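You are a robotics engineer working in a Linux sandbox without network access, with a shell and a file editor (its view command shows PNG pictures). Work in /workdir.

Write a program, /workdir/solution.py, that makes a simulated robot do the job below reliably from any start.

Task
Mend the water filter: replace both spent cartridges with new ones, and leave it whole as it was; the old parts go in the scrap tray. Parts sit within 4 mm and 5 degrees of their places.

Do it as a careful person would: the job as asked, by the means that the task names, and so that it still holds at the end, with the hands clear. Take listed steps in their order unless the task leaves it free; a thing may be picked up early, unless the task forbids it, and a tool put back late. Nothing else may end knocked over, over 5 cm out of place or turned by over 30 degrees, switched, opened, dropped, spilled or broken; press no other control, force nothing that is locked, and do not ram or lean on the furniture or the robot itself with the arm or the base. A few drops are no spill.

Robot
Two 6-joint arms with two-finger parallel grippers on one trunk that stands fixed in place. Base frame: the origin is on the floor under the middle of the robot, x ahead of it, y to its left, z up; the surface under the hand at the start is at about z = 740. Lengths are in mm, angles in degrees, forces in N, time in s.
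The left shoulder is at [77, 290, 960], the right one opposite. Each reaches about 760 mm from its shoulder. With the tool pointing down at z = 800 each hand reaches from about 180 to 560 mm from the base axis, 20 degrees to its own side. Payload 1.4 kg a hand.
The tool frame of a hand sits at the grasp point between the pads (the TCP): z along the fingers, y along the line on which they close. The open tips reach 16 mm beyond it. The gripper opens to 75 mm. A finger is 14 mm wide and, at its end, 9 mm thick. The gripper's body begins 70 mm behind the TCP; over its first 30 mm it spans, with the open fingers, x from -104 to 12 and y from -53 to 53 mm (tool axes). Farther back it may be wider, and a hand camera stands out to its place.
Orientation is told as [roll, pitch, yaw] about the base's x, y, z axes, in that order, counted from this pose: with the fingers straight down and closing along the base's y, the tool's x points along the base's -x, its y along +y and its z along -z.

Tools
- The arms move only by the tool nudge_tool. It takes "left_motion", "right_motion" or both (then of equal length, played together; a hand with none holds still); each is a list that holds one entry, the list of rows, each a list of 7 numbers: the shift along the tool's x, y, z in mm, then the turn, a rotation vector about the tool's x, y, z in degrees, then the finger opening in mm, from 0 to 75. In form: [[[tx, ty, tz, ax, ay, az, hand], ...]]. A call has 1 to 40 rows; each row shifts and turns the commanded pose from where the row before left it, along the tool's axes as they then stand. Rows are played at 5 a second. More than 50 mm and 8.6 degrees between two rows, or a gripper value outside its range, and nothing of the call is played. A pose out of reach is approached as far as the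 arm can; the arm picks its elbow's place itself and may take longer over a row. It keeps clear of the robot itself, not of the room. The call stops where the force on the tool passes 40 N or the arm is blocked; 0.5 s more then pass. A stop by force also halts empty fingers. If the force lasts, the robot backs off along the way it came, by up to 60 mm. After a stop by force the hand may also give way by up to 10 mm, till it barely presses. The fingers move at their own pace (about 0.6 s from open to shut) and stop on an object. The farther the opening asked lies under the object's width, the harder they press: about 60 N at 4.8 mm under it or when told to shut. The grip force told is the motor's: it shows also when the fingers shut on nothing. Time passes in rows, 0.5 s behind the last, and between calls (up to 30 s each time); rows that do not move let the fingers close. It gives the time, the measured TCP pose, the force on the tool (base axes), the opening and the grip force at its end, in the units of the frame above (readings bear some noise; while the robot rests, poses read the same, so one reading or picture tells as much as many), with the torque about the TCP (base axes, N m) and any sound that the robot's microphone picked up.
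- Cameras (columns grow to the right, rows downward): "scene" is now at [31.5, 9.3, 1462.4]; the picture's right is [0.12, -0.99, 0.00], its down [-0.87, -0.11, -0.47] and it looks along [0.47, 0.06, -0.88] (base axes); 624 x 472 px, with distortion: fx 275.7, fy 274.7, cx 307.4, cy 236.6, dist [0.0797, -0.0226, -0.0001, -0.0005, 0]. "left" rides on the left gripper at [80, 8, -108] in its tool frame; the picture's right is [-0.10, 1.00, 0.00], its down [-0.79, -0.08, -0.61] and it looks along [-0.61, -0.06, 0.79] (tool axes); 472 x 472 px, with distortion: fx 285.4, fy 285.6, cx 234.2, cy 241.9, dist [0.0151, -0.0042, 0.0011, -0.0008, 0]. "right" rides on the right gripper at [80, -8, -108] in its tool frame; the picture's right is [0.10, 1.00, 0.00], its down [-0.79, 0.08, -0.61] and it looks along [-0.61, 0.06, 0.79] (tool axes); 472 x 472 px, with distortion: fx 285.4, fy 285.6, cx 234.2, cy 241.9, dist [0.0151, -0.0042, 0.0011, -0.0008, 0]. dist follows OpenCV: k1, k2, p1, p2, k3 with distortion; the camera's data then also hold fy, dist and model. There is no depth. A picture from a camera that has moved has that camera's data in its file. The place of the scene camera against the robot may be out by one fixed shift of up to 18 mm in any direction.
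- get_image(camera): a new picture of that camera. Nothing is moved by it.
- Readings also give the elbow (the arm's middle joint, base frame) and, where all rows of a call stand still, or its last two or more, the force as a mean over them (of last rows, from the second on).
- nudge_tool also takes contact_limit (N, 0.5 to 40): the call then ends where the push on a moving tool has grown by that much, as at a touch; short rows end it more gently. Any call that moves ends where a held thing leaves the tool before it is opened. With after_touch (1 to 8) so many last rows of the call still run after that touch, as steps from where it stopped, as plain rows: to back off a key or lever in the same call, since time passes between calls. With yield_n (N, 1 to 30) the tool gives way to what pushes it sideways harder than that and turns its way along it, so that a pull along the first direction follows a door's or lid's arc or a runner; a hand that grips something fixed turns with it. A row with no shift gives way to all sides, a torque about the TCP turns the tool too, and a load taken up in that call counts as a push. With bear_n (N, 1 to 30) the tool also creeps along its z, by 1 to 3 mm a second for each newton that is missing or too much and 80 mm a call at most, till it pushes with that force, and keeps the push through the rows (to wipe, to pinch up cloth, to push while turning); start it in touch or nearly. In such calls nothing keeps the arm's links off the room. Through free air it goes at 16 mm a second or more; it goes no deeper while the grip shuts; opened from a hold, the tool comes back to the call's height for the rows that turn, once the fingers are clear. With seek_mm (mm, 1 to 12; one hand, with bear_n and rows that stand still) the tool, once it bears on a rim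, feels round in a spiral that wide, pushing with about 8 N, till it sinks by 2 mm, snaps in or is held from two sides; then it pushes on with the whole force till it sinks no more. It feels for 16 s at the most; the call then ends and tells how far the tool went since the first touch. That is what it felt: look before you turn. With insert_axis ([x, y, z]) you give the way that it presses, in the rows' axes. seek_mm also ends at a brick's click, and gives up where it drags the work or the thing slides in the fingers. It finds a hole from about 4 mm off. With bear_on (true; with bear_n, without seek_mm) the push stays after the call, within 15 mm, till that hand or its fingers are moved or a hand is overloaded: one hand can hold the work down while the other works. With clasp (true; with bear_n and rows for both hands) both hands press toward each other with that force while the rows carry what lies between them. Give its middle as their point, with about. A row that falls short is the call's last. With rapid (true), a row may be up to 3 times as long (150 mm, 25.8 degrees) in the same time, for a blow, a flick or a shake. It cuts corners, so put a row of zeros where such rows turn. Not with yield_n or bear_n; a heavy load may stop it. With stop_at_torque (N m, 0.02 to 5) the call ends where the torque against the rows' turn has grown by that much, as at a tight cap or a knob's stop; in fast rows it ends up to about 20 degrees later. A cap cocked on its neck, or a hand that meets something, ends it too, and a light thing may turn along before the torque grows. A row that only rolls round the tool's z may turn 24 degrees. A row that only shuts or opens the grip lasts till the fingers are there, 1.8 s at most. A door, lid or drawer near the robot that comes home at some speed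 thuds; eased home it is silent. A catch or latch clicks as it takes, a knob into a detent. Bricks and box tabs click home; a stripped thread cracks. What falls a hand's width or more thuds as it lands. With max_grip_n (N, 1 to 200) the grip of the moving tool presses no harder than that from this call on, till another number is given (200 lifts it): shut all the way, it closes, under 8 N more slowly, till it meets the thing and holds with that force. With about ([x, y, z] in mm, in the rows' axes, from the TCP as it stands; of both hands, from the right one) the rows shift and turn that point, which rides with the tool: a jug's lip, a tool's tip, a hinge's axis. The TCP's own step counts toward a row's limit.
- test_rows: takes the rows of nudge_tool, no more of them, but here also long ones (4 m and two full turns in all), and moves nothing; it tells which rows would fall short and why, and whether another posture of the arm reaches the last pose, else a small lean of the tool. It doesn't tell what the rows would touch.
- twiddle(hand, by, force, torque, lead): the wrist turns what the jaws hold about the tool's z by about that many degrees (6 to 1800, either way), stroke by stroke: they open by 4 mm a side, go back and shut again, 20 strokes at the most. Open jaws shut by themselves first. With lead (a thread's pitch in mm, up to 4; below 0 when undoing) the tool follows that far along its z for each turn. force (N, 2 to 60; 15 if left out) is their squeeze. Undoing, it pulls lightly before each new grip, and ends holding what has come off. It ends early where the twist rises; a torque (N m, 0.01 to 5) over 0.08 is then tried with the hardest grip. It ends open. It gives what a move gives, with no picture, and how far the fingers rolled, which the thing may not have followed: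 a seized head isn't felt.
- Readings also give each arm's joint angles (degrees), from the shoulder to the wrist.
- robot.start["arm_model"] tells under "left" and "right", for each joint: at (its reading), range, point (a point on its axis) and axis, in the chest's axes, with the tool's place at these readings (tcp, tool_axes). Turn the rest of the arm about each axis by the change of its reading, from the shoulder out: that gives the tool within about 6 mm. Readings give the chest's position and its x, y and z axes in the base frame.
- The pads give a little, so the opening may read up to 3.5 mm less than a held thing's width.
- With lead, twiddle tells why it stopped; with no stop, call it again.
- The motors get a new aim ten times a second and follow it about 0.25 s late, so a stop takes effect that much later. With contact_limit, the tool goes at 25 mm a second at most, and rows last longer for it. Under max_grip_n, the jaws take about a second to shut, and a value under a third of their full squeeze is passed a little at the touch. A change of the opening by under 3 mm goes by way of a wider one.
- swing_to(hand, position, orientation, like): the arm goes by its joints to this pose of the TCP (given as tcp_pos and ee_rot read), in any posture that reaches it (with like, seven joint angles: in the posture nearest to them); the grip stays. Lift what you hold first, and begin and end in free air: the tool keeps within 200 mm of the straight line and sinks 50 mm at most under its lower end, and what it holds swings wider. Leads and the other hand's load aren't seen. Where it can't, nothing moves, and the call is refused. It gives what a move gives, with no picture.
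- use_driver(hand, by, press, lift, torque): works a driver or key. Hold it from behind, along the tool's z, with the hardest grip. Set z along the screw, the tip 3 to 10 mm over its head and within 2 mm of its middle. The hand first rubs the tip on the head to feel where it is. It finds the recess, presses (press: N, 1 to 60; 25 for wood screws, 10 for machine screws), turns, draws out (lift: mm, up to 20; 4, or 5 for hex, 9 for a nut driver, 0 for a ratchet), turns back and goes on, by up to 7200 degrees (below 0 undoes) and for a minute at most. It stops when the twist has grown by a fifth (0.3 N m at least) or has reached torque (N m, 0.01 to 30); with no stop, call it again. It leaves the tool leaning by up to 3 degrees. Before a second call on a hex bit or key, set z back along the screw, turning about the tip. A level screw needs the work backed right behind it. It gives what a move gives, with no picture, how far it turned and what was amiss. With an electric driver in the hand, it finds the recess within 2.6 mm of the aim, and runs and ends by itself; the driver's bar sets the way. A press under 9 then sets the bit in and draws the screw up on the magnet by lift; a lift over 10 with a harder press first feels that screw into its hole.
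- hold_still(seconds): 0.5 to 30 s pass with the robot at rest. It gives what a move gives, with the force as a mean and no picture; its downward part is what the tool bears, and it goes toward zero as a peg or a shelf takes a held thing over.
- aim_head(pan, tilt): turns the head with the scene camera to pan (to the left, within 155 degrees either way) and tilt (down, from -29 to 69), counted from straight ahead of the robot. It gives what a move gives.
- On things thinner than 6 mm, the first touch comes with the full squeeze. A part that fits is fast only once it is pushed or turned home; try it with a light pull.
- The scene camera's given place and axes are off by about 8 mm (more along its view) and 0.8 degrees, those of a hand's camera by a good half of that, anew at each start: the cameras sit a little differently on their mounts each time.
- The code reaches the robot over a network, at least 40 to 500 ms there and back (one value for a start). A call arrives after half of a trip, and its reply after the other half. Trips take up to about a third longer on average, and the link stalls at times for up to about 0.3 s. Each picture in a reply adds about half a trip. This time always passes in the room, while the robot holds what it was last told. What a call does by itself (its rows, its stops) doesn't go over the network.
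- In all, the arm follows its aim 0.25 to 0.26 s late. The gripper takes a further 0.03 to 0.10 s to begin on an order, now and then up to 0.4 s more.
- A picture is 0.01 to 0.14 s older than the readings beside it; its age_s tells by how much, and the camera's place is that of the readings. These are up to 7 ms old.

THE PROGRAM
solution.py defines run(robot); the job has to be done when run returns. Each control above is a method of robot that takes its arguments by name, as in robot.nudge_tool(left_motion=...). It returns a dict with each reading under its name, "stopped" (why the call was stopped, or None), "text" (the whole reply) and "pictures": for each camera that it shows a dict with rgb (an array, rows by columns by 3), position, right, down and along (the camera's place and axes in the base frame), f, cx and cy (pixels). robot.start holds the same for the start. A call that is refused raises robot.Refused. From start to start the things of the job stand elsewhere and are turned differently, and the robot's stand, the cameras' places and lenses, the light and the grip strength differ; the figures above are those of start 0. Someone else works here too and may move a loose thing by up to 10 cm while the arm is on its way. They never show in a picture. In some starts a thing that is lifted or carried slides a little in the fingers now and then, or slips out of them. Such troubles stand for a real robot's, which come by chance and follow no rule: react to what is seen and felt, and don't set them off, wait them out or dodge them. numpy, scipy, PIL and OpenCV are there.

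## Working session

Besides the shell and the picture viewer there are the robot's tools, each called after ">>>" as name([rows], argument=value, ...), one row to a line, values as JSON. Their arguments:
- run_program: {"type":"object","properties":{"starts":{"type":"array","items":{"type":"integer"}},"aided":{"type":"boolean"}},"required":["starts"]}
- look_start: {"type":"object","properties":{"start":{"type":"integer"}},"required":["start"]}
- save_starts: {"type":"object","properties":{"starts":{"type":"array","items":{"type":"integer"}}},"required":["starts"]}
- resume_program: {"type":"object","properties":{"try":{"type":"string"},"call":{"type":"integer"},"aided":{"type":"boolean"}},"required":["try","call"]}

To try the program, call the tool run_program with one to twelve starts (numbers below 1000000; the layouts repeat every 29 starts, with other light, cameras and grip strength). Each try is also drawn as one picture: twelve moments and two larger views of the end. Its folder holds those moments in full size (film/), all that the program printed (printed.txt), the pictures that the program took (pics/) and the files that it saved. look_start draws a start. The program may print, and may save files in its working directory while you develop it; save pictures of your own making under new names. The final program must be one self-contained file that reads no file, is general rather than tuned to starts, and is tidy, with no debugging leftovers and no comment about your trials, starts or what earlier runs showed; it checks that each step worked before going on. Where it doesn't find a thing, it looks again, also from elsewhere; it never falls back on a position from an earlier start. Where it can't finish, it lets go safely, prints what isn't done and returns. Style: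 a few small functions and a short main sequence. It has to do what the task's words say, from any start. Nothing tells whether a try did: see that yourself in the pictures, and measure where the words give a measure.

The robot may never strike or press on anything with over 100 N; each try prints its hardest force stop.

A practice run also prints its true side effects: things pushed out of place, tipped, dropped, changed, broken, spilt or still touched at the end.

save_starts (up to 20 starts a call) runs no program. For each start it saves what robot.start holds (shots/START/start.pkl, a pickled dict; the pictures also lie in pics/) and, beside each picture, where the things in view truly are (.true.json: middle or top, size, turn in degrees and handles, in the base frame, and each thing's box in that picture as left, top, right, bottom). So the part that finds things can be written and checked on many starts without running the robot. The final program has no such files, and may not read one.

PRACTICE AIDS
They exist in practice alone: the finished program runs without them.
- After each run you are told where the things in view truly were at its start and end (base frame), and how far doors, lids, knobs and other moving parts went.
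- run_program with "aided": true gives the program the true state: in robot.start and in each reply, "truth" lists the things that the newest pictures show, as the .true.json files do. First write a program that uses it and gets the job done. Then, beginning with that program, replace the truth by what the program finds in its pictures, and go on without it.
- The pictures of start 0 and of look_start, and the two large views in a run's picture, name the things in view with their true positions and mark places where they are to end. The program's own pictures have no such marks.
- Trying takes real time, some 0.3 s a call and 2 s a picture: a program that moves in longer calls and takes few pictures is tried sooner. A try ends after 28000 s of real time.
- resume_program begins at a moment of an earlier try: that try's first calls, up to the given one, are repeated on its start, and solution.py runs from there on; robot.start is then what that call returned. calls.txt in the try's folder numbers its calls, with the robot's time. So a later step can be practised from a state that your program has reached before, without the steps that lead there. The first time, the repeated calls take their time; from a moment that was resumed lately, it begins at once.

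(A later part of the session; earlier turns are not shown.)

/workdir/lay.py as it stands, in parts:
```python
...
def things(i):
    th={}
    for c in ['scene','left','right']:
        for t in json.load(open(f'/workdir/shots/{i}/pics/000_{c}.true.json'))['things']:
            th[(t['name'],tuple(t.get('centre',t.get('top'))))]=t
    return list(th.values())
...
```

```bash
cd /workdir && cat src/p8.py src/p9.py
```

```text
# ---------------------------------------------------------------- handling
# A grip is a tool pose counted from the thing. A goal is a pose of the thing counted from
# its support; the thing comes down onto it from the height rise.

Grip = namedtuple("Grip", "cost pose width")
Goal = namedtuple("Goal", "cost support pose rise")
SPINS = [turn(z=angle) for angle in range(0, 360, 15)]
STANDING = shift(z=100.5)


def grips(name):
    """The ways to hold a thing, and the turns about its axis that leave it the same."""
    if name == "hood":
        return [Grip(cost + abs(tilt - 25) / 30, tool_at((0, 0, 135), heading, tilt) @ shift(z=-7), width)
                for heading, width, cost in ((90, 59, 0), (-90, 59, 0), (0, 13, 0.5), (180, 13, 0.5))
                for tilt in (10, 20, 30, 40, 50, 60)], SPINS[:1]
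    high = [Grip(abs(tilt - 35) / 30, tool_at((0, 0, -9), 0, tilt) @ shift(x=2), 43) for tilt in (15, 25, 35, 45, 55, 70)]
    low = [Grip(1.5, tool_at((0, 0, -50), 0, sign * tilt) @ shift(2, 0, -4), 43)
           for tilt in (50, 65, 80, 95, 110, 125) for sign in (1, -1)]
    return high + low, SPINS


def opening_for(width):
    return min(width + 19, 75)


def delivery(room, grip, width, goals):
    """The cost of the best goal for a thing held with this grip, and that goal."""
    poses = [room.map.place(goal.support) @ goal.pose @ grip for goal in goals]
    return room.best([(goal.cost, [pose, shift(z=goal.rise) @ pose, pose @ shift(z=-70)], goal)
                      for goal, pose in zip(goals, poses)], opening_for(width) - 6)


class Job:
    """Finds things, picks them up and puts them down."""

    def __init__(self, robot):
        self.robot, self.map = robot, Map(robot.start)
        self.sight = Sight(robot, self.map)
        self.arms = {side: Arm(robot, self.map, side) for side in SIDES}
        self.chance, self.whim, self.width = np.random.default_rng(1), 0.0, 0

    def room(self, side, without=None):
        return Room(self.map, side, without, REST[OTHER[side]])

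    def face(self, side, point, aside=0):
        """Aim a hand's camera at a point; gives whether the arm could."""
        heading = bearing(point - shoulder(side)) + aside
        poses = [(abs(tilt - 25) / 30 + back / 100 + abs(swing) / 20, tool_at(point, heading + swing, tilt) @ shift(z=-back))
                 for tilt in (0, 12, 25, 40, 55) for back in (170, 220, 280, 340) for swing in (-20, 0, 20)]
        room = self.room(side)
        pose = room.best([(cost, [pose, shift(z=-30) @ pose], pose) for cost, pose in poses], 75)[1]
        if pose is not None:
            self.arms[OTHER[side]].rest()
            self.arms[side].travel(pose)
        return pose is not None

    def nearest_free(self, point):
        return min(SIDES, key=lambda side: (bool(self.map.load(side)), norm(point - shoulder(side))))

    def outlooks(self, names):
        """Bring a camera to one viewpoint after the other, and name it."""
        points = [self.map.place(name)[:3, 3] for name in names if name in self.map.carrier]
        for point in points:
            if self.face(self.nearest_free(point), point):
                yield self.nearest_free(point)
        for arm in self.arms.values():
            arm.rest()
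        yield "scene"
        points += [np.array([x, y, TABLE + 40]) for y in (220, 20, -200, -450) for x in (360, 560)]
        for aside, point in itertools.product((0, 35, -35), points):
            if self.face(self.nearest_free(point), point, aside):
                yield self.nearest_free(point)

    def find(self, *names):
        """Look around until the map is sure of these things."""
        def missing():
            return [name for name in names if name not in self.map.carrier or name in self.sight.doubted]

        outlooks = self.outlooks(missing())
        while missing():
            camera = next(outlooks, None)
            if not camera:
                raise Trouble("not found: " + ", ".join(missing()))
            self.sight.look(camera, missing())

    def home_in(self, arm, aim, stages, name):
        """Go through the poses aim(stage), looking after each one that a thing is where it was taken to be."""
        watched = self.map.carrier[name] if self.map.carrier.get(name) == "filter" else name
        for stage in stages:
            pose = aim(stage)
            arm.move(pose)
            arm.settle(pose, max(1.2, stage / 20))
            seen = self.sight.look(arm.side, [watched])
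            if watched and watched not in seen and stage == stages[0]:
                self.sight.doubted.add(watched)
            miss = to_six(inv(pose) @ aim(stage))
            if watched in self.sight.doubted or norm(miss[:3]) > 10 + stage / 8 or norm(miss[3:]) > 10:
                raise Trouble(f"{watched} is not where it was")

    def grasp(self, arm, name, grip, spin):
        """Close a hand on a thing."""
        def aim(back):
            return self.map.place(name) @ spin @ grip.pose @ shift(z=-back)

        arm.jaws(opening_for(grip.width))
        arm.travel(aim(80))
        self.home_in(arm, aim, (80, 35), name)
        arm.move(aim(0), 10)
        arm.settle(aim(0), 1.2)
        arm.jaws(0)
        if abs(self.map.width[arm.side] - grip.width) > 4:
            arm.jaws(opening_for(grip.width))
            self.sight.doubted.add(name)
            raise Trouble(f"the hand did not get hold of {name}")
        self.map.set(name, np.full(6, 1.5), arm.pose() @ inv(grip.pose), arm.side)
        self.width = grip.width

    def pick(self, name, goals):
        """Take a thing with the hand and grip that suit both where it is and where it is to go."""
        self.find(name)
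        place, options = self.map.place(name), []
        rise = 135 if name == "hood" and self.map.carrier[name] else 55
        holds, spins = grips(name)
        for side in SIDES:
            room = self.room(side, name)
            for grip in holds:
                poses = [place @ spin @ grip.pose for spin in spins]
                cost, spin = room.best([(self.chance.random() * self.whim, [pose, pose @ shift(z=-40), pose @ shift(z=-80), shift(z=rise) @ pose], spin)
                                        for pose, spin in zip(poses, spins)], opening_for(grip.width))
                if cost < np.inf:
                    passing = np.inf if name == "hood" else 6 if apply(grip.pose, (0, 0, 0))[2] < -30 else 12
                    cost += grip.cost + self.chance.random() * self.whim
                    options.append((cost + min(delivery(room, grip.pose, grip.width, goals)[0], passing), side, grip, spin))
        cost, side, grip, spin = min(options, key=lambda option: option[0], default=(np.inf, None, None, None))
        if cost == np.inf:
            raise Trouble(f"no hand can take {name}")
        arm = self.arms[side]
        self.arms[OTHER[side]].rest()
        self.grasp(arm, name, grip, spin)
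        self.lift(arm, rise)

    def lift(self, arm, rise):
        """Lift what a hand has just taken straight up; a cartridge in its socket needs a pull."""
        start = arm.pose()
        for height in (25, rise):
            arm.move(shift(z=height) @ start, 8)
        if arm.pose()[2, 3] - start[2, 3] < rise - 20:
            raise Trouble(f"{arm.held()} does not come up")

    def hand_over(self, name, goals):
        """Pass a cartridge to the other hand, in the air over the table."""
        giver = self.arms[self.map.carrier[name]]
        taker = self.arms[OTHER[giver.side]]
        holds, spins = grips(name)
        room = self.room(taker.side)
        costs = [grip.cost + min(delivery(room, grip.pose, grip.width, goals)[0], 9) for grip in holds]
        middle = self.map.place("filter")[:3, 3]
        meetings = [tool_at((x, middle[1] + y, 1010), heading * SIDES[giver.side], tilt) @ turn(z=roll)
                    for x, y, heading, tilt, roll in itertools.product(
                        (330, 400), (0, 100), (-20, -50, -80), (20, 45, 70), range(-90, 91, 45))]
        room, options = self.room(giver.side), []
        for meeting in sorted(meetings, key=lambda pose: room.strain(pose) + self.chance.random())[:40]:
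            cost = room.best([(0, [meeting, meeting @ shift(z=-80)], None)], 75)[0]
            place = meeting @ self.map.pose(name)
            ways = [(cost + extra, [place @ spin @ grip.pose @ shift(z=-back) for back in (0, 40, 80)], (meeting, grip, spin))
                    for grip, extra in zip(holds, costs) if extra < min(costs) + 2 for spin in spins[::2]]
            options.append(Room(self.map, taker.side, name, meeting).best(ways, opening_for(43)))
        cost, plan = min(options, key=lambda option: option[0])
        if cost == np.inf:
            raise Trouble(f"{name} cannot be passed to the other hand")
        taker.rest()
        giver.travel(plan[0])
        self.sight.look(giver.side)
        self.grasp(taker, name, *plan[1:])
        giver.jaws(opening_for(43))
        giver.move(giver.pose() @ shift(z=-80))

    def bring(self, name, goals, stages):
        """Bring a thing down over the best of its goals, through these heights; gives the arm and its aim by height."""
        if self.map.carrier.get(name) not in SIDES:
            self.pick(name, goals)
        for passes_left in (2, 1, 0):
            arm = self.arms[self.map.carrier[name]]
            self.sight.look(arm.side)
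            goal = delivery(self.room(arm.side), inv(self.map.pose(name)), self.width, goals)[1]
            if goal:
                break
            if not passes_left or name == "hood":
                raise Trouble(f"{name} cannot be brought to its place")
            self.hand_over(name, goals)

        def aim(height):
            return shift(z=height) @ self.map.place(goal.support) @ goal.pose @ inv(self.map.pose(name))

        self.arms[OTHER[arm.side]].rest()
        arm.travel(aim(goal.rise))
        self.home_in(arm, aim, (goal.rise, *stages), goal.support)
        return arm, aim

    def release(self, arm):
        """Open a hand, draw it back and look at what it let go of."""
        name = arm.held()
        self.map.set(name, np.full(6, 2), self.map.place(name))
        arm.jaws(opening_for(self.width) - 6)
        arm.move(arm.pose() @ shift(z=-70))
        if name not in self.sight.look(arm.side, [name]):
            self.sight.doubted.add(name)
        self.find(name)

    def set_down(self, name, goals):
        arm, aim = self.bring(name, goals, [15])
        arm.move(aim(-4), 5)
        if arm.pose()[2, 3] - aim(0)[2, 3] > 6:
            raise Trouble(f"something is under {name}")
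        self.release(arm)

    def recover(self):
        """After a trouble: note what has slipped away and get the hands clear."""
        for arm in self.arms.values():
            if arm.held() and abs(self.map.width[arm.side] - self.width) > 4:
                del self.map.carrier[arm.held()]
            if not arm.held() and arm.opening == 0:
                arm.jaws(opening_for(self.width))
            arm.back_off()


# ----------------------------------------------------------------- the job

def survey(job):
    """Find everything, and let each hand learn its errors by looking at the filter."""
    checked = {side: job.sight.check_camera(side) for side in SIDES}
    for arm in job.arms.values():
        arm.rest()
    job.sight.look("scene", ["tray", "filter", "leaflet", "holder"] + FRESH)
    job.find("filter")
    for side, aside in itertools.product(SIDES, (-25, 25)):
        if job.face(side, apply(job.map.place("filter"), (0, 0, 60)), aside):
            checked[side] = checked[side] or job.sight.check_camera(side)
            job.sight.look(side, ["filter", "leaflet", "holder", "tray"] + FRESH)
    job.arms["right"].rest()
    job.sight.look("right", ["tray"])
    job.find("tray", "leaflet", *FRESH)


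def free_spots(job, name):
    """Goals on the bare table, well away from everything else."""
    others = job.map.bulk([other for other in job.map.carrier if other != name])
    stances = [turn(z=angle) for angle in range(-150, -29, 30)] if name == "hood" else [STANDING @ spin for spin in SPINS[::2]]
    goals = []
    for point in GRID[np.all(GRID[:, :2] % 40 == 0, axis=1)]:
        if job.sight.bare[norm(GRID - point, axis=1) < 95].mean() > 0.95:
            room = gap([lathe((75, 0), (75, 140), count=12) + point], others)
            cost = 100 / max(room, 1) + norm(point - job.map.place("filter")[:3, 3]) / 400
            goals += [Goal(cost, None, shift(*point) @ stance, 55) for stance in stances if room > 20]
    return sorted(goals, key=lambda goal: goal.cost)[:120]


def tray_spots(job, name):
    """Goals in the tray: laid down with the low end touching the floor, or else stood up."""
    tray = job.map.place("tray")
    others = job.map.bulk([other for other in job.map.carrier if other != name])
    poses = [(0, turn(z=angle) @ shift(39 - back, y, 0), turn(y=65)) for angle, back, y in itertools.product(
        (90, -90), (0,), (-31, 0, 31))] + [(0.3, turn(z=angle) @ shift(40, y, 0), turn(y=65)) for angle in (0, 180) for y in (-40, 0, 40)]
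    poses += [(4, shift(x, y, 0), spin) for x in (-28, 28) for y in (-38, 0, 38) for spin in SPINS[::2]]
    goals = []
    for cost, spot, stance in poses:
        bulk = [apply(stance, solid) for solid in kind_of(name).bulk]
        pose = spot @ shift(z=4.5 - np.vstack(bulk)[:, 2].min()) @ stance
        room = gap([apply(tray @ pose, solid) for solid in kind_of(name).bulk], others)
        middle = 2 * (abs(apply(inv(spot @ shift(y=0)), (0, 0, 0))[1]) < 1)
        goals += [Goal(cost + middle + crowding(min(room, 20)), "tray", pose @ spin, 55) for spin in SPINS[::12] if room > 4]
    return goals


def offset(job, name, seat):
    """How far a part is from a seat on the filter: in mm and in degrees."""
    miss = inv(job.map.place("filter") @ seat) @ job.map.place(name)
    spun = abs((bearing(miss[:3, 0]) + 90) % 180 - 90) if name == "hood" else 0
    return norm(miss[:3, 3]), max(lean(miss), spun)


def mount(job, name, seats):
    """Note that a part now sits on the filter, if the pictures bear that out."""
    seat = min(seats, key=lambda seat: offset(job, name, seat))
    distance, angle = offset(job, name, seat)
    if distance > 4 or angle > 4:
        raise Trouble(f"{name} does not sit right")
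    job.map.set(name, np.zeros(6), job.map.place("filter") @ seat, "filter")


def take_off_hood(job):
    job.set_down("hood", free_spots(job, "hood"))


def scrap(job, name):
    def in_tray():
        x, y, z = apply(inv(job.map.place("tray")) @ job.map.place(name), (0, 0, -46))
        return not job.map.carrier[name] and abs(x) < 55 and abs(y) < 70 and z < 65

    job.find("tray", name)
    if not in_tray():
        job.set_down(name, tray_spots(job, name))
    if not in_tray():
        raise Trouble(f"{name} is not in the tray")


def install(job, name):
    """Press a new cartridge into an empty socket till it clicks."""
    job.find("filter")
    empty = [seat for seat in SOCKETS if all(offset(job, part, seat)[0] > 10 for part in job.map.load("filter"))]
    arm, aim = job.bring(name, [Goal(rank, "filter", seat @ spin, 55) for rank, seat in enumerate(empty) for spin in SPINS], [22])
    tip = apply(job.map.pose(name), (0, 0, -100))
    arm.move(aim(17))
    arm.settle(aim(17), 0.8, tip)
    arm.heard = ""
    arm.move(aim(2), 4)
    for force in (5, 9, 13, 17, 21, 25):
        if "snap" in arm.heard or force > 5 and arm.pose()[2, 3] - aim(0)[2, 3] > 10:
            break
        arm.push(force)
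    arm.push(0)
    if "snap" not in arm.heard:
        raise Trouble(f"{name} did not click")
    job.map.loosen("filter", (1.5, 1.5, 0, 0, 0, 1))
    job.release(arm)
    mount(job, name, empty)


def put_on_hood(job):
    job.find("filter")
    arm, aim = job.bring("hood", [Goal(0, "filter", HOOD_SEAT, 135)], [100, 50, 18])
    for x, y in ((0, 0), (-2.5, 0), (2.5, 0), (0, -2.5), (0, 2.5)):
        arm.move(shift(x, y, 0) @ aim(16))
        arm.settle(shift(x, y, 0) @ aim(16), 1)
        arm.move(shift(x, y, 0) @ aim(-6), 4)
        if arm.pose()[2, 3] - aim(0)[2, 3] < 5:
            job.release(arm)
            return mount(job, "hood", [HOOD_SEAT])
    raise Trouble("the hood does not go down")


def persist(job, step, *names, tries=5):
    """Do a step, and again after a trouble; gives whether it worked."""
    for count in range(tries):
        job.whim = 0.6 * count
        try:
            if count:
                job.recover()
            step(job, *names)
            return True
        except (Trouble, job.robot.Refused) as trouble:
            print(f"{step.__name__} {' '.join(names)}: {trouble}")
    return False


def let_go(job):
    """Set down whatever is still in a hand, and take the hands clear."""
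    job.recover()
    for arm in job.arms.values():
        if arm.held():
            job.set_down(arm.held(), free_spots(job, arm.held()))
    for arm in job.arms.values():
        arm.rest()


def run(robot):
    job = Job(robot)
    steps = [(survey,), (take_off_hood,)] + [(scrap, name) for name in SPENT] + [(install, name) for name in FRESH]
    steps += [(put_on_hood,)] + [(scrap, name) for name in SPENT]
    while steps and persist(job, *steps[0]):
        steps.pop(0)
    persist(job, let_go)
    for step, *names in steps:
        print("Not done:", step.__name__, *names)
```

```bash
cd /workdir && cat off.py && cat t1.py t3.py && cat dev.py && cat lay.py ed.py mont.py && cat solution.py && ls runs runs/014_start0 && python3 lay.py 0 | head -30
```

```text
"""offline replay helpers"""
import sys;sys.path.insert(0,'/workdir')
from lib import *
import pickle,lay,time
from mont import mont
np.set_printoptions(precision=1,suppress=True,linewidth=200)
class Fake:
    def __init__(s,start): s.start=start;s.pics=dict(start['pictures'])
    def get_image(s,camera): return {'pictures':s.pics}
def draw(view,im,pose,looks,others,scale):
    sp,n,col,so=outline(view,pose,layered(view,pose,looks,others,view.hidden))
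    if not len(sp): return
    px=view.project(apply(pose,sp));off,w=edges(view,px,n,col,2)
    for q,o,ww in zip(px,off,w): cv2.circle(im,tuple(((q+.5)*scale*16-8).astype(int)),14,(0,255,0) if ww>.3 and abs(o)<1 else (0,0,255),-1,cv2.LINE_AA,4)
def overlay(S,rgb,scale=1.5,bulk=False):
    view=S.views[-1][0];m=S.map
    im=rgb[...,::-1].copy();cs=cv2.findContours(view.hidden,cv2.RETR_LIST,cv2.CHAIN_APPROX_NONE)[0];cv2.drawContours(im,cs,-1,(255,0,255),1)
    im=cv2.resize(im,None,fx=scale,fy=scale,interpolation=cv2.INTER_CUBIC);eye=inv(m.eye(view))
    for n in m.carrier:
        if m.carrier[n]!='filter': draw(view,im,eye@m.place(n),S.looks(n),[p for p,_ in S.others(view,n)],scale)
        if bulk:
            for b in kind_of(n).bulk:
                p=apply(eye@m.place(n),b)
                if p[:,2].min()>15: cv2.polylines(im,[cv2.convexHull((view.project(p)*scale).astype(np.int32))],True,(255,255,0),1)
    return im
TN={'tray':'scrap tray','filter':'water filter','leaflet':'filter leaflet','holder':'cartridge holder','hood':'filter hood','fresh':'fresh cartridge','spent':'spent cartridge'}
MID={'tray':(0,0,15),'filter':(22,0,88),'leaflet':(0,0,133),'holder':(0,0,11),'hood':(0,0,69.5),'fresh':(0,0,-46),'spent':(0,0,-46)}
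def errors(m,T):
    out={}
    for n in m.carrier:
        k=n.split()[0];c=apply(m.place(n),MID[k]);ts=[t for t in T if t['name']==TN[k]]
        if ts: t=min(ts,key=lambda t:norm(c-t['centre']));out[n]=(c-t['centre'],lean(m.place(n))-(t.get('tilt')or 0) if k in('fresh','spent') else (bearing(m.place(n)[:3,0])-t['yaw']+90)%180-90)
    return out
def fmt(E): return ' '.join('%s(%.0f,%.0f,%.0f|%.0f)'%(n.replace(' ',''),*e,a) for n,(e,a) in E.items())
from off import *
ims=[]
for i in map(int,sys.argv[1:]):
    st=pickle.load(open(f'shots/{i}/start.pkl','rb'));rob=Fake(st);m=Map(st);S=Sight(rob,m);t=time.time()
    ok=[S.check_camera(h) for h in SIDES];t1=time.time()-t
    seen=S.look('scene',[n for n in THINGS if n not in MOUNTED])
    E=errors(m,lay.things(i))
    print(i,ok,'%.1f %.1fs'%(t1,time.time()-t-t1),fmt({n:E[n] for n in E if n not in MOUNTED}),[n for n in m.carrier if n not in E])
    ims.append(overlay(S,st['pictures']['scene']['rgb'],1.0))
mont(ims[:9],'v/a.png',3,1,labels=sys.argv[1:])
from off import *
import lib
V='-v' in sys.argv
def un(s,view,name,f,looks):
    o=[p for p,_ in s.others(view,name)]
    def telling(others,hidden):
        L=layered(view,f.pose,looks,others,hidden);return [l for l in L if l[1]==L[0][1]]
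    a,b=telling(o,view.hidden),telling([],view.hidden*0)
    return 'vis %d/%d prom %.2f'%(len(outline(view,f.pose,a)[0]),len(outline(view,f.pose,b)[0]),promise(view,f.pose,a,2)),(s.map.eye(view)@f.pose)[:3,3].round(),round(lean(s.map.eye(view)@f.pose))
def log(s,view,name,how,f,looks):
    if V and f.shown.sum() and (how=='follow' or quality(f,looks)>.45): print('     ',name,how,'%.2f'%quality(f,looks),f.agreed.astype(int),f.shown,un(s,view,name,f,looks))
Sight.log=log
for i in [int(a) for a in sys.argv[1:] if a!='-v']:
    L=pickle.load(open(f'runs/014_start{i}/log.pkl','rb'));st=L[0][2];rob=Fake(st);m=Map(st);S=Sight(rob,m);T=lay.things(i)
    ok=[S.check_camera(h) for h in SIDES];W=[n for n in THINGS if n not in MOUNTED]
    S.look('scene',W);ims=[]
    sh=lambda s:''.join(n[0]+n[-1]+' ' for n in s if n not in MOUNTED)
    out=[sh(m.carrier)]
    for n,k,r in L[1:]:
        if n!='get_image': m.note(r);continue
        rob.pics=r['pictures'];c=k['camera'];seen=S.look(c,W);out.append(sh(seen));ims.append(overlay(S,r['pictures'][c]['rgb'],1))
        if V: E=errors(m,T);print(c,seen,fmt({n:E[n] for n in E if n not in MOUNTED}))
    E=errors(m,T);print(i,ok,'|'.join(out));print('   ',fmt({n:E[n] for n in E if n not in MOUNTED}),flush=True)
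    mont(ims,f'v/s{i}.png',5,.8)
import sys;sys.path.insert(0,'/workdir')
from lib import *
import pickle
np.set_printoptions(precision=1,suppress=True,linewidth=200)
class Rec:
    def __init__(s,robot,verbose=True): s.r=robot;s.start=robot.start;s.Refused=robot.Refused;s.log=[('start',{},robot.start)];s.truth={};s.verbose=verbose
    def __getattr__(s,n):
        def f(**k):
            r=getattr(s.r,n)(**k);s.log.append((n,k,r))
            ex={a:b for a,b in r.items() if a not in s.start and 'allow' not in a and 'mean' not in a and a not in('taken','truth','stops so far')}
            if (r['stopped'] or ex) and s.verbose: print('   !!',len(s.log)-1,r['stopped'],ex)
            return r
        return f
    def save(s): pickle.dump(s.log,open('log.pkl','wb'))
def true_pose(t):
    n=t['name'];c=np.array(t['centre'])
    if n.endswith('cartridge'): return shift(*c-[0,0,54.5])
    if n=='filter hood': return shift(*c-[0,0,69.5])@turn(z=t['yaw'])
    return shift(c[0],c[1],740)@turn(z=t['yaw'])
def draw(view,items,scale=2):
    im=cv2.resize(view.picture['rgb'][...,::-1],None,fx=scale,fy=scale,interpolation=cv2.INTER_CUBIC)
    for pose,shape,hid in items:
        sp,n,so=outline(view,pose,shape,hid)
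        if not len(sp): continue
        px=view.project(apply(pose,sp));off,w=edges(view,px,n,[shape[k][1] for k in so],2)
        for q,o,ww in zip(px,off,w): cv2.circle(im,tuple(((q+.5)*scale*16-8).astype(int)),12,(0,255,0) if ww>.3 and abs(o)<1 else (0,0,255),-1,cv2.LINE_AA,4)
    return im
def gripmask(m,view,w):
    inv_eye=inv(m.eye(view,view.camera))
    fing=np.array([(8,0,14),(8,2,14),(0,0,16),(-5,0,14),(8,23,-52),(8,23,-70),(8,2,-70),(-80,3,-62)],float)
    for s in(1,-1): view.paint(view.hidden,apply(inv_eye,(fing+(0,w/2,0))*(1,s,1)))
    view.hidden[350:]=1
def see(m,view,name,shape,reaches=(6,4,2.5,2),hid=None,need=.5):
    hid=view.hidden if hid is None else hid
    Z,H=m.expect(view,name);step,L,v,n,a=fit(view,Z,shape,H@m.cov@H.T*4+np.diag([1,1,1,.2,.2,.2]),hid,reaches)
    ok=a.sum()>need*n.sum() and a.sum()>20
    if ok: m.learn(H,L,v)
    print('  see',view.camera,name,'ok' if ok else 'FAIL',step,a.astype(int),n)
    return (Z@from_six(step),shape,hid)
def snap(rob,m,arm):
    v=View(arm.side,rob.get_image(camera=arm.side)['pictures'][arm.side]);m.put(arm.side+' play',(.4,.4,.4,.12,.12,.12));return v
FULL=moved(HOOD_SEAT,HANDLE)+[s for k in(0,1) for S in SOCKETS for s in moved(S,cartridge('brown'))[k:k+1]]+PLINTH
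WIDE=(25,18,12,8,5,3,2,2)
def boot(robot):
    rob=Rec(robot);m=Map(robot.start);A={h:Arm(rob,m,h) for h in SIDES};th=robot.start['truth']
    g=lambda n:[t for t in th if t['name']==n]
    m.put('filter',(.5,.5,.2,.1,.1,.5),inv(HOOD_SEAT)@true_pose(g('filter hood')[0]));m.put('tray',(.5,.5,.2,.1,.1,.5),true_pose(g('scrap tray')[0]))
    for h in SIDES:
        v=View(h,robot.start['pictures'][h]);see(m,v,h+' fingers',fingers(75),WIDE,need=.4)
    return rob,m,A,g
import json,numpy as np
def things(i):
    th={}
    for c in ['scene','left','right']:
        for t in json.load(open(f'/workdir/shots/{i}/pics/000_{c}.true.json'))['things']:
            th[(t['name'],tuple(t.get('centre',t.get('top'))))]=t
    return list(th.values())
if __name__=='__main__':
  for i in range(29):
    T=things(i);g=lambda n:[t for t in T if t['name']==n]
    f=lambda t:'(%d,%d,%d y%d t%s)'%(*t['centre'],t['yaw'],t.get('tilt'))
    print(i,'hood',*map(f,g('filter hood')),'tray',*[t['centre'][:2] for t in g('scrap tray')],'leaf',*[(t['centre'][:2],t['yaw']) for t in g('filter leaflet')],'fresh',*map(f,g('fresh cartridge')),'hold',*[(t['centre'][:2],t['yaw']) for t in g('cartridge holder')],set(t['name'] for t in T)-{'filter hood','scrap tray','filter leaflet','fresh cartridge','cartridge holder','spent cartridge','water filter','filter scrap'} or '')
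def sub(f,a,b,n=1):
    f='/workdir/src/'+f+'.py' if '.' not in f else f
    s=open(f).read();assert s.count(a)>=1,('missing',a);assert n==0 or s.count(a)==n,('count',s.count(a),a);open(f,'w').write(s.replace(a,b))
def cut(f,a,b,new):
    f='/workdir/src/'+f+'.py' if '.' not in f else f
    s=open(f).read();i=s.index(a);j=s.index(b,i+1) if b else len(s);open(f,'w').write(s[:i]+new+s[j:])
import sys,cv2,numpy as np
def mont(files,out,cols=3,scale=1.0,crop=None,labels=None):
    ims=[]
    for i,f in enumerate(files):
        im=cv2.imread(f) if isinstance(f,str) else f.copy()
        if crop: im=im[crop[1]:crop[3],crop[0]:crop[2]]
        im=cv2.resize(im,None,fx=scale,fy=scale,interpolation=cv2.INTER_CUBIC if scale>=1 else cv2.INTER_AREA)
        lab=labels[i] if labels else (f[-28:] if isinstance(f,str) else str(i))
        cv2.putText(im,lab,(3,14),0,0.45,(0,255,255),1)
        ims.append(im)
    h=max(i.shape[0] for i in ims); w=max(i.shape[1] for i in ims)
    rows=(len(ims)+cols-1)//cols
    M=np.zeros((rows*h,cols*w,3),np.uint8)
    for k,im in enumerate(ims):
        M[k//cols*h:k//cols*h+im.shape[0],k%cols*w:k%cols*w+im.shape[1]]=im
    cv2.imwrite(out,M)
if __name__=='__main__':
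    mont(sys.argv[4:],sys.argv[1],int(sys.argv[2]),float(sys.argv[3]))
import sys;sys.path.insert(0,'/workdir')
from dev import *
V=[(280,330,1030,0,8),(400,250,1030,-10,24),(300,130,1040,-40,10),(340,70,1040,25,16),(280,480,1030,30,8)]
def run(robot):
  rob=Rec(robot);m=Map(robot.start);A={h:Arm(rob,m,h) for h in SIDES}
  def go(a,k):
    s=SIDES[a.side];x,y,z,h,t=V[k];g=angles(a.side,tool_at((x,y*s,z),h*s,t));q=a.joints();n=int(np.abs(g-q).max()/5)+1
    a.follow([q+(g-q)*i/n for i in range(1,n+1)])
  try:
    go(A['right'],0)
    for h,ks in(('left',(0,1,2,3)),('right',(4,0,1,2,3))):
      for k in ks: go(A[h],k);rob.get_image(camera=h)
      if h=='left':go(A[h],0)
  finally: rob.save()
runs:
003_start0
004_start16
004_start9
005_start10
005_start13
005_start24
006_start13
007_start9
008_start9
009_start9
010_start9
011_start13
011_start9
012_start13
012_start9
013_start13
013_start9
014_start0
014_start1
014_start18
014_start2
014_start20
014_start21
014_start22
014_start23
014_start25
014_start3
014_start5
014_start7

runs/014_start0:
calls.txt
film
film.png
log.pkl
pics
printed.txt
solution.py
0 hood (393,-18,839 y-104 t0) tray [385.0, -240.0] leaf ([602.0, -39.0], -94.0) fresh (320,189,794 y-78 t0) (357,278,762 y52 t90) hold ([438.0, 179.0], -87.0) 
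1 hood (497,45,839 y-103 t0) tray [485.0, -190.0] leaf fresh (422,289,794 y37 t0) (565,150,762 y48 t90) hold ([525.0, 250.0], -114.0) 
2 hood (379,2,839 y-82 t0) tray [385.0, -240.0] leaf ([613.0, -16.0], -91.0) fresh (527,249,794 y38 t0) (487,276,762 y120 t90) hold ([401.0, 203.0], -88.0) 
3 hood (439,-43,839 y-84 t0) tray [485.0, -290.0] leaf fresh (447,122,794 y78 t0) (653,171,762 y-98 t90) hold 
4 hood (521,58,839 y-92 t0) tray [485.0, -190.0] leaf ([710.0, 47.0], -90.0) fresh (412,267,794 y-81 t0) (399,192,794 y-66 t0) hold ([520.0, 250.0], -90.0) 
5 hood (337,-119,839 y-91 t0) tray [385.0, -340.0] leaf ([604.0, -172.0], -88.0) fresh (448,190,794 y131 t0) (426,100,802 y-123 t0) hold ([405.0, 79.0], -57.0) 
6 hood (470,-20,839 y-83 t0) tray [435.0, -240.0] leaf ([669.0, -89.0], -89.0) fresh (360,-31,794 y28 t0) (389,183,794 y-72 t0) hold ([470.0, 200.0], -90.0) 
7 hood (415,31,839 y-98 t0) tray [435.0, -190.0] leaf ([663.0, 32.0], -90.0) fresh (384,236,794 y73 t0) (518,58,794 y3 t0) hold ([470.0, 250.0], -90.0) 
8 hood (450,106,839 y-97 t0) tray [485.0, -140.0] leaf ([697.0, 47.0], -88.0) fresh (431,300,794 y-91 t0) (543,-17,794 y180 t0) hold ([520.0, 300.0], -90.0) 
9 hood (450,-14,839 y-87 t0) tray [435.0, -240.0] leaf ([649.0, 31.0], -88.0) fresh (385,252,794 y60 t0) (382,172,794 y141 t0) hold ([470.0, 200.0], -90.0) 
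10 hood (388,4,839 y-67 t0) tray [385.0, -240.0] leaf ([601.0, -17.0], -90.0) fresh (319,254,794 y171 t0) (302,154,794 y13 t0) hold ([420.0, 200.0], -90.0) 
11 hood (483,-55,839 y-87 t0) tray [435.0, -290.0] leaf ([655.0, -170.0], -89.0) fresh (399,75,794 y133 t0) (368,200,794 y77 t0) hold 
12 hood (463,41,839 y-90 t0) tray [485.0, -190.0] leaf fresh (428,205,794 y35 t0) (566,-13,794 y-37 t0) hold ([520.0, 250.0], -90.0) 
13 hood (436,-28,839 y-86 t0) tray [435.0, -290.0] leaf ([668.0, -86.0], -90.0) fresh (385,206,794 y-62 t0) (393,109,794 y9 t0) hold ([470.0, 150.0], -90.0) 
14 hood (338,-120,839 y-76 t0) tray [385.0, -340.0] leaf ([614.0, -115.0], -90.0) fresh (459,-46,794 y-22 t0) (321,95,794 y127 t0) hold ([420.0, 100.0], -90.0) 
15 hood (388,-103,839 y-87 t0) tray [435.0, -340.0] leaf ([666.0, -100.0], -90.0) fresh (512,-58,794 y-3 t0) (366,54,794 y32 t0) hold ([470.0, 100.0], -90.0) 
16 hood (418,16,839 y-89 t0) tray [435.0, -240.0] leaf ([651.0, -75.0], -93.0) fresh (584,217,794 y177 t0) (364,166,794 y162 t0) hold ([470.0, 200.0], -90.0) 
17 hood (476,-90,839 y-63 t0) tray [485.0, -340.0] leaf ([714.0, -98.0], -91.0) fresh (427,63,794 y111 t0) (442,138,794 y174 t0) hold ([520.0, 100.0], -90.0) 
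18 hood (385,-27,839 y-91 t0) tray [335.0, -240.0] leaf ([567.0, -64.0], -90.0) fresh (399,174,762 y-123 t90) (280,-12,794 y9 t0) hold ([308.0, 179.0], -98.0) 
19 hood (448,10,839 y-111 t0) tray [435.0, -240.0] leaf ([664.0, -15.0], -90.0) fresh (405,241,794 y-30 t0) (365,164,794 y-57 t0) hold ([470.0, 200.0], -90.0) 
20 hood (356,-38,839 y-96 t0) tray [335.0, -290.0] leaf ([551.0, -56.0], -84.0) fresh (409,163,762 y131 t90) (232,15,794 y-4 t0) hold ([334.0, 153.0], -92.0) 
21 hood (433,8,839 y-58 t0) tray [435.0, -240.0] leaf ([669.0, -29.0], -90.0) fresh (596,237,762 y-86 t90) (406,192,794 y40 t0) hold ([495.0, 204.0], -87.0) 
22 hood (509,84,839 y-88 t0) tray [485.0, -140.0] leaf fresh (605,329,782 y56 t49) (437,240,794 y48 t0) hold ([520.0, 300.0], -90.0) 
23 hood (440,86,839 y-91 t0) tray [485.0, -140.0] leaf fresh (551,65,794 y-19 t0) (603,234,783 y-70 t44) hold ([520.0, 300.0], -90.0) 
24 hood (397,-2,839 y-81 t0) tray [435.0, -240.0] leaf ([663.0, -34.0], -88.0) fresh (512,190,794 y24 t0) (400,155,794 y110 t0) hold ([470.0, 200.0], -90.0) 
25 hood (353,28,839 y-92 t0) tray [385.0, -190.0] leaf ([613.0, 72.0], -93.0) fresh (314,287,794 y-128 t0) (451,-54,794 y-50 t0) hold ([420.0, 250.0], -90.0) 
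26 hood (400,89,839 y-77 t0) tray [385.0, -140.0] leaf ([606.0, 96.0], -90.0) fresh (364,349,794 y-55 t0) (587,353,794 y111 t0) hold ([420.0, 300.0], -90.0) 
27 hood (346,32,839 y-85 t0) tray [335.0, -190.0] leaf ([564.0, 66.0], -90.0) fresh (421,323,794 y-72 t0) (277,188,794 y138 t0) hold ([370.0, 250.0], -90.0) 
28 hood (407,-49,839 y-82 t0) tray [435.0, -290.0] leaf ([653.0, -69.0], -93.0) fresh (363,177,794 y28 t0) (562,193,794 y165 t0) hold ([470.0, 150.0], -90.0) 
```

```bash
cd /workdir && df -h . | tail -1 && python3 - <<'E'
import lay,json
for i in (0,22,5):
    for t in lay.things(i): print(i,{k:v for k,v in t.items() if k!='box'})
E
cat runs/014_start0/calls.txt | head; ls runs/014_start0/pics | head
```

```text
/dev/vda        252G  2.3G   79G   3% /
0 {'name': 'water filter', 'centre': [383.0, -38.0, 828.0], 'size': [207.0, 99.0, 176.0], 'yaw': -104.0, 'tilt': 0, 'foot_top_z': [740.0, 916.0]}
0 {'name': 'filter hood', 'centre': [393.0, -18.0, 839.0], 'size': [135.0, 60.0, 139.0], 'yaw': -104.0, 'tilt': 0, 'foot_top_z': [770.0, 909.0]}
0 {'name': 'fresh cartridge', 'centre': [320.0, 189.0, 794.0], 'size': [44.0, 44.0, 109.0], 'yaw': -78.0, 'tilt': 0, 'foot_top_z': [740.0, 849.0]}
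0 {'name': 'fresh cartridge', 'centre': [357.0, 278.0, 762.0], 'size': [44.0, 44.0, 109.0], 'yaw': 52.0, 'tilt': 90, 'foot_top_z': [737.0, 787.0]}
0 {'name': 'spent cartridge', 'centre': [401.0, 18.0, 825.0], 'size': [44.0, 44.0, 109.0], 'yaw': -104.0, 'tilt': 0, 'foot_top_z': [770.0, 879.0]}
0 {'name': 'spent cartridge', 'centre': [384.0, -54.0, 825.0], 'size': [44.0, 44.0, 109.0], 'yaw': -104.0, 'tilt': 0, 'foot_top_z': [770.0, 879.0]}
0 {'name': 'filter scrap', 'top': [385.0, -240.0, 744.0], 'size': [134.0, 164.0], 'yaw': -90.0}
0 {'name': 'cartridge holder', 'centre': [438.0, 179.0, 751.0], 'size': [150.0, 70.0, 22.0], 'yaw': -87.0, 'tilt': 0, 'foot_top_z': [740.0, 762.0]}
0 {'name': 'scrap tray', 'centre': [385.0, -240.0, 755.0], 'size': [140.0, 170.0, 30.0], 'yaw': -90.0, 'tilt': 0, 'foot_top_z': [740.0, 770.0]}
0 {'name': 'filter leaflet', 'centre': [602.0, -39.0, 873.0], 'size': [420.0, 193.0, 265.0], 'yaw': -94.0, 'tilt': 0, 'foot_top_z': [740.0, 1005.0]}
22 {'name': 'water filter', 'centre': [505.0, 62.0, 828.0], 'size': [207.0, 99.0, 176.0], 'yaw': -88.0, 'tilt': 0, 'foot_top_z': [740.0, 916.0]}
22 {'name': 'filter hood', 'centre': [509.0, 84.0, 839.0], 'size': [135.0, 60.0, 139.0], 'yaw': -88.0, 'tilt': 0, 'foot_top_z': [770.0, 909.0]}
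22 {'name': 'fresh cartridge', 'centre': [605.0, 329.0, 782.0], 'size': [44.0, 44.0, 109.0], 'yaw': 56.0, 'tilt': 49, 'foot_top_z': [722.0, 841.0]}
22 {'name': 'fresh cartridge', 'centre': [437.0, 240.0, 794.0], 'size': [44.0, 44.0, 109.0], 'yaw': 48.0, 'tilt': 0, 'foot_top_z': [740.0, 849.0]}
22 {'name': 'spent cartridge', 'centre': [507.0, 121.0, 825.0], 'size': [44.0, 44.0, 109.0], 'yaw': -88.0, 'tilt': 0, 'foot_top_z': [770.0, 879.0]}
22 {'name': 'spent cartridge', 'centre': [510.0, 47.0, 825.0], 'size': [44.0, 44.0, 109.0], 'yaw': -88.0, 'tilt': 0, 'foot_top_z': [770.0, 879.0]}
22 {'name': 'filter scrap', 'top': [485.0, -140.0, 744.0], 'size': [134.0, 164.0], 'yaw': -90.0}
22 {'name': 'scrap tray', 'centre': [485.0, -140.0, 755.0], 'size': [140.0, 170.0, 30.0], 'yaw': -90.0, 'tilt': 0, 'foot_top_z': [740.0, 770.0]}
22 {'name': 'cartridge holder', 'centre': [520.0, 300.0, 751.0], 'size': [150.0, 70.0, 22.0], 'yaw': -90.0, 'tilt': 0, 'foot_top_z': [740.0, 762.0]}
5 {'name': 'water filter', 'centre': [332.0, -141.0, 828.0], 'size': [207.0, 99.0, 176.0], 'yaw': -91.0, 'tilt': 0, 'foot_top_z': [740.0, 916.0]}
5 {'name': 'filter hood', 'centre': [337.0, -119.0, 839.0], 'size': [135.0, 60.0, 139.0], 'yaw': -91.0, 'tilt': 0, 'foot_top_z': [770.0, 909.0]}
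5 {'name': 'fresh cartridge', 'centre': [448.0, 190.0, 794.0], 'size': [44.0, 44.0, 109.0], 'yaw': 131.0, 'tilt': 0, 'foot_top_z': [740.0, 849.0]}
5 {'name': 'fresh cartridge', 'centre': [426.0, 100.0, 802.0], 'size': [44.0, 44.0, 109.0], 'yaw': -123.0, 'tilt': 0, 'foot_top_z': [748.0, 857.0]}
5 {'name': 'spent cartridge', 'centre': [338.0, -82.0, 825.0], 'size': [44.0, 44.0, 109.0], 'yaw': -91.0, 'tilt': 0, 'foot_top_z': [770.0, 879.0]}
5 {'name': 'spent cartridge', 'centre': [336.0, -156.0, 825.0], 'size': [44.0, 44.0, 109.0], 'yaw': -91.0, 'tilt': 0, 'foot_top_z': [770.0, 879.0]}
5 {'name': 'filter scrap', 'top': [385.0, -340.0, 744.0], 'size': [134.0, 164.0], 'yaw': -90.0}
5 {'name': 'scrap tray', 'centre': [385.0, -340.0, 755.0], 'size': [140.0, 170.0, 30.0], 'yaw': -90.0, 'tilt': 0, 'foot_top_z': [740.0, 770.0]}
5 {'name': 'filter leaflet', 'centre': [604.0, -172.0, 873.0], 'size': [420.0, 193.0, 265.0], 'yaw': -88.0, 'tilt': 0, 'foot_top_z': [740.0, 1005.0]}
5 {'name': 'cartridge holder', 'centre': [405.0, 79.0, 751.0], 'size': [150.0, 70.0, 22.0], 'yaw': -57.0, 'tilt': 0, 'foot_top_z': [740.0, 762.0]}
1 2.9 s nudge_tool
2 5.7 s nudge_tool
3 5.7 s get_image
4 7.8 s nudge_tool
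5 7.8 s get_image
6 10.2 s nudge_tool
7 10.3 s get_image
8 14.4 s nudge_tool
9 14.4 s get_image
10 18.7 s nudge_tool
000_left.json
000_left.png
000_right.json
000_right.png
000_scene.json
000_scene.png
004_left.json
004_left.png
006_left.json
006_left.png
```

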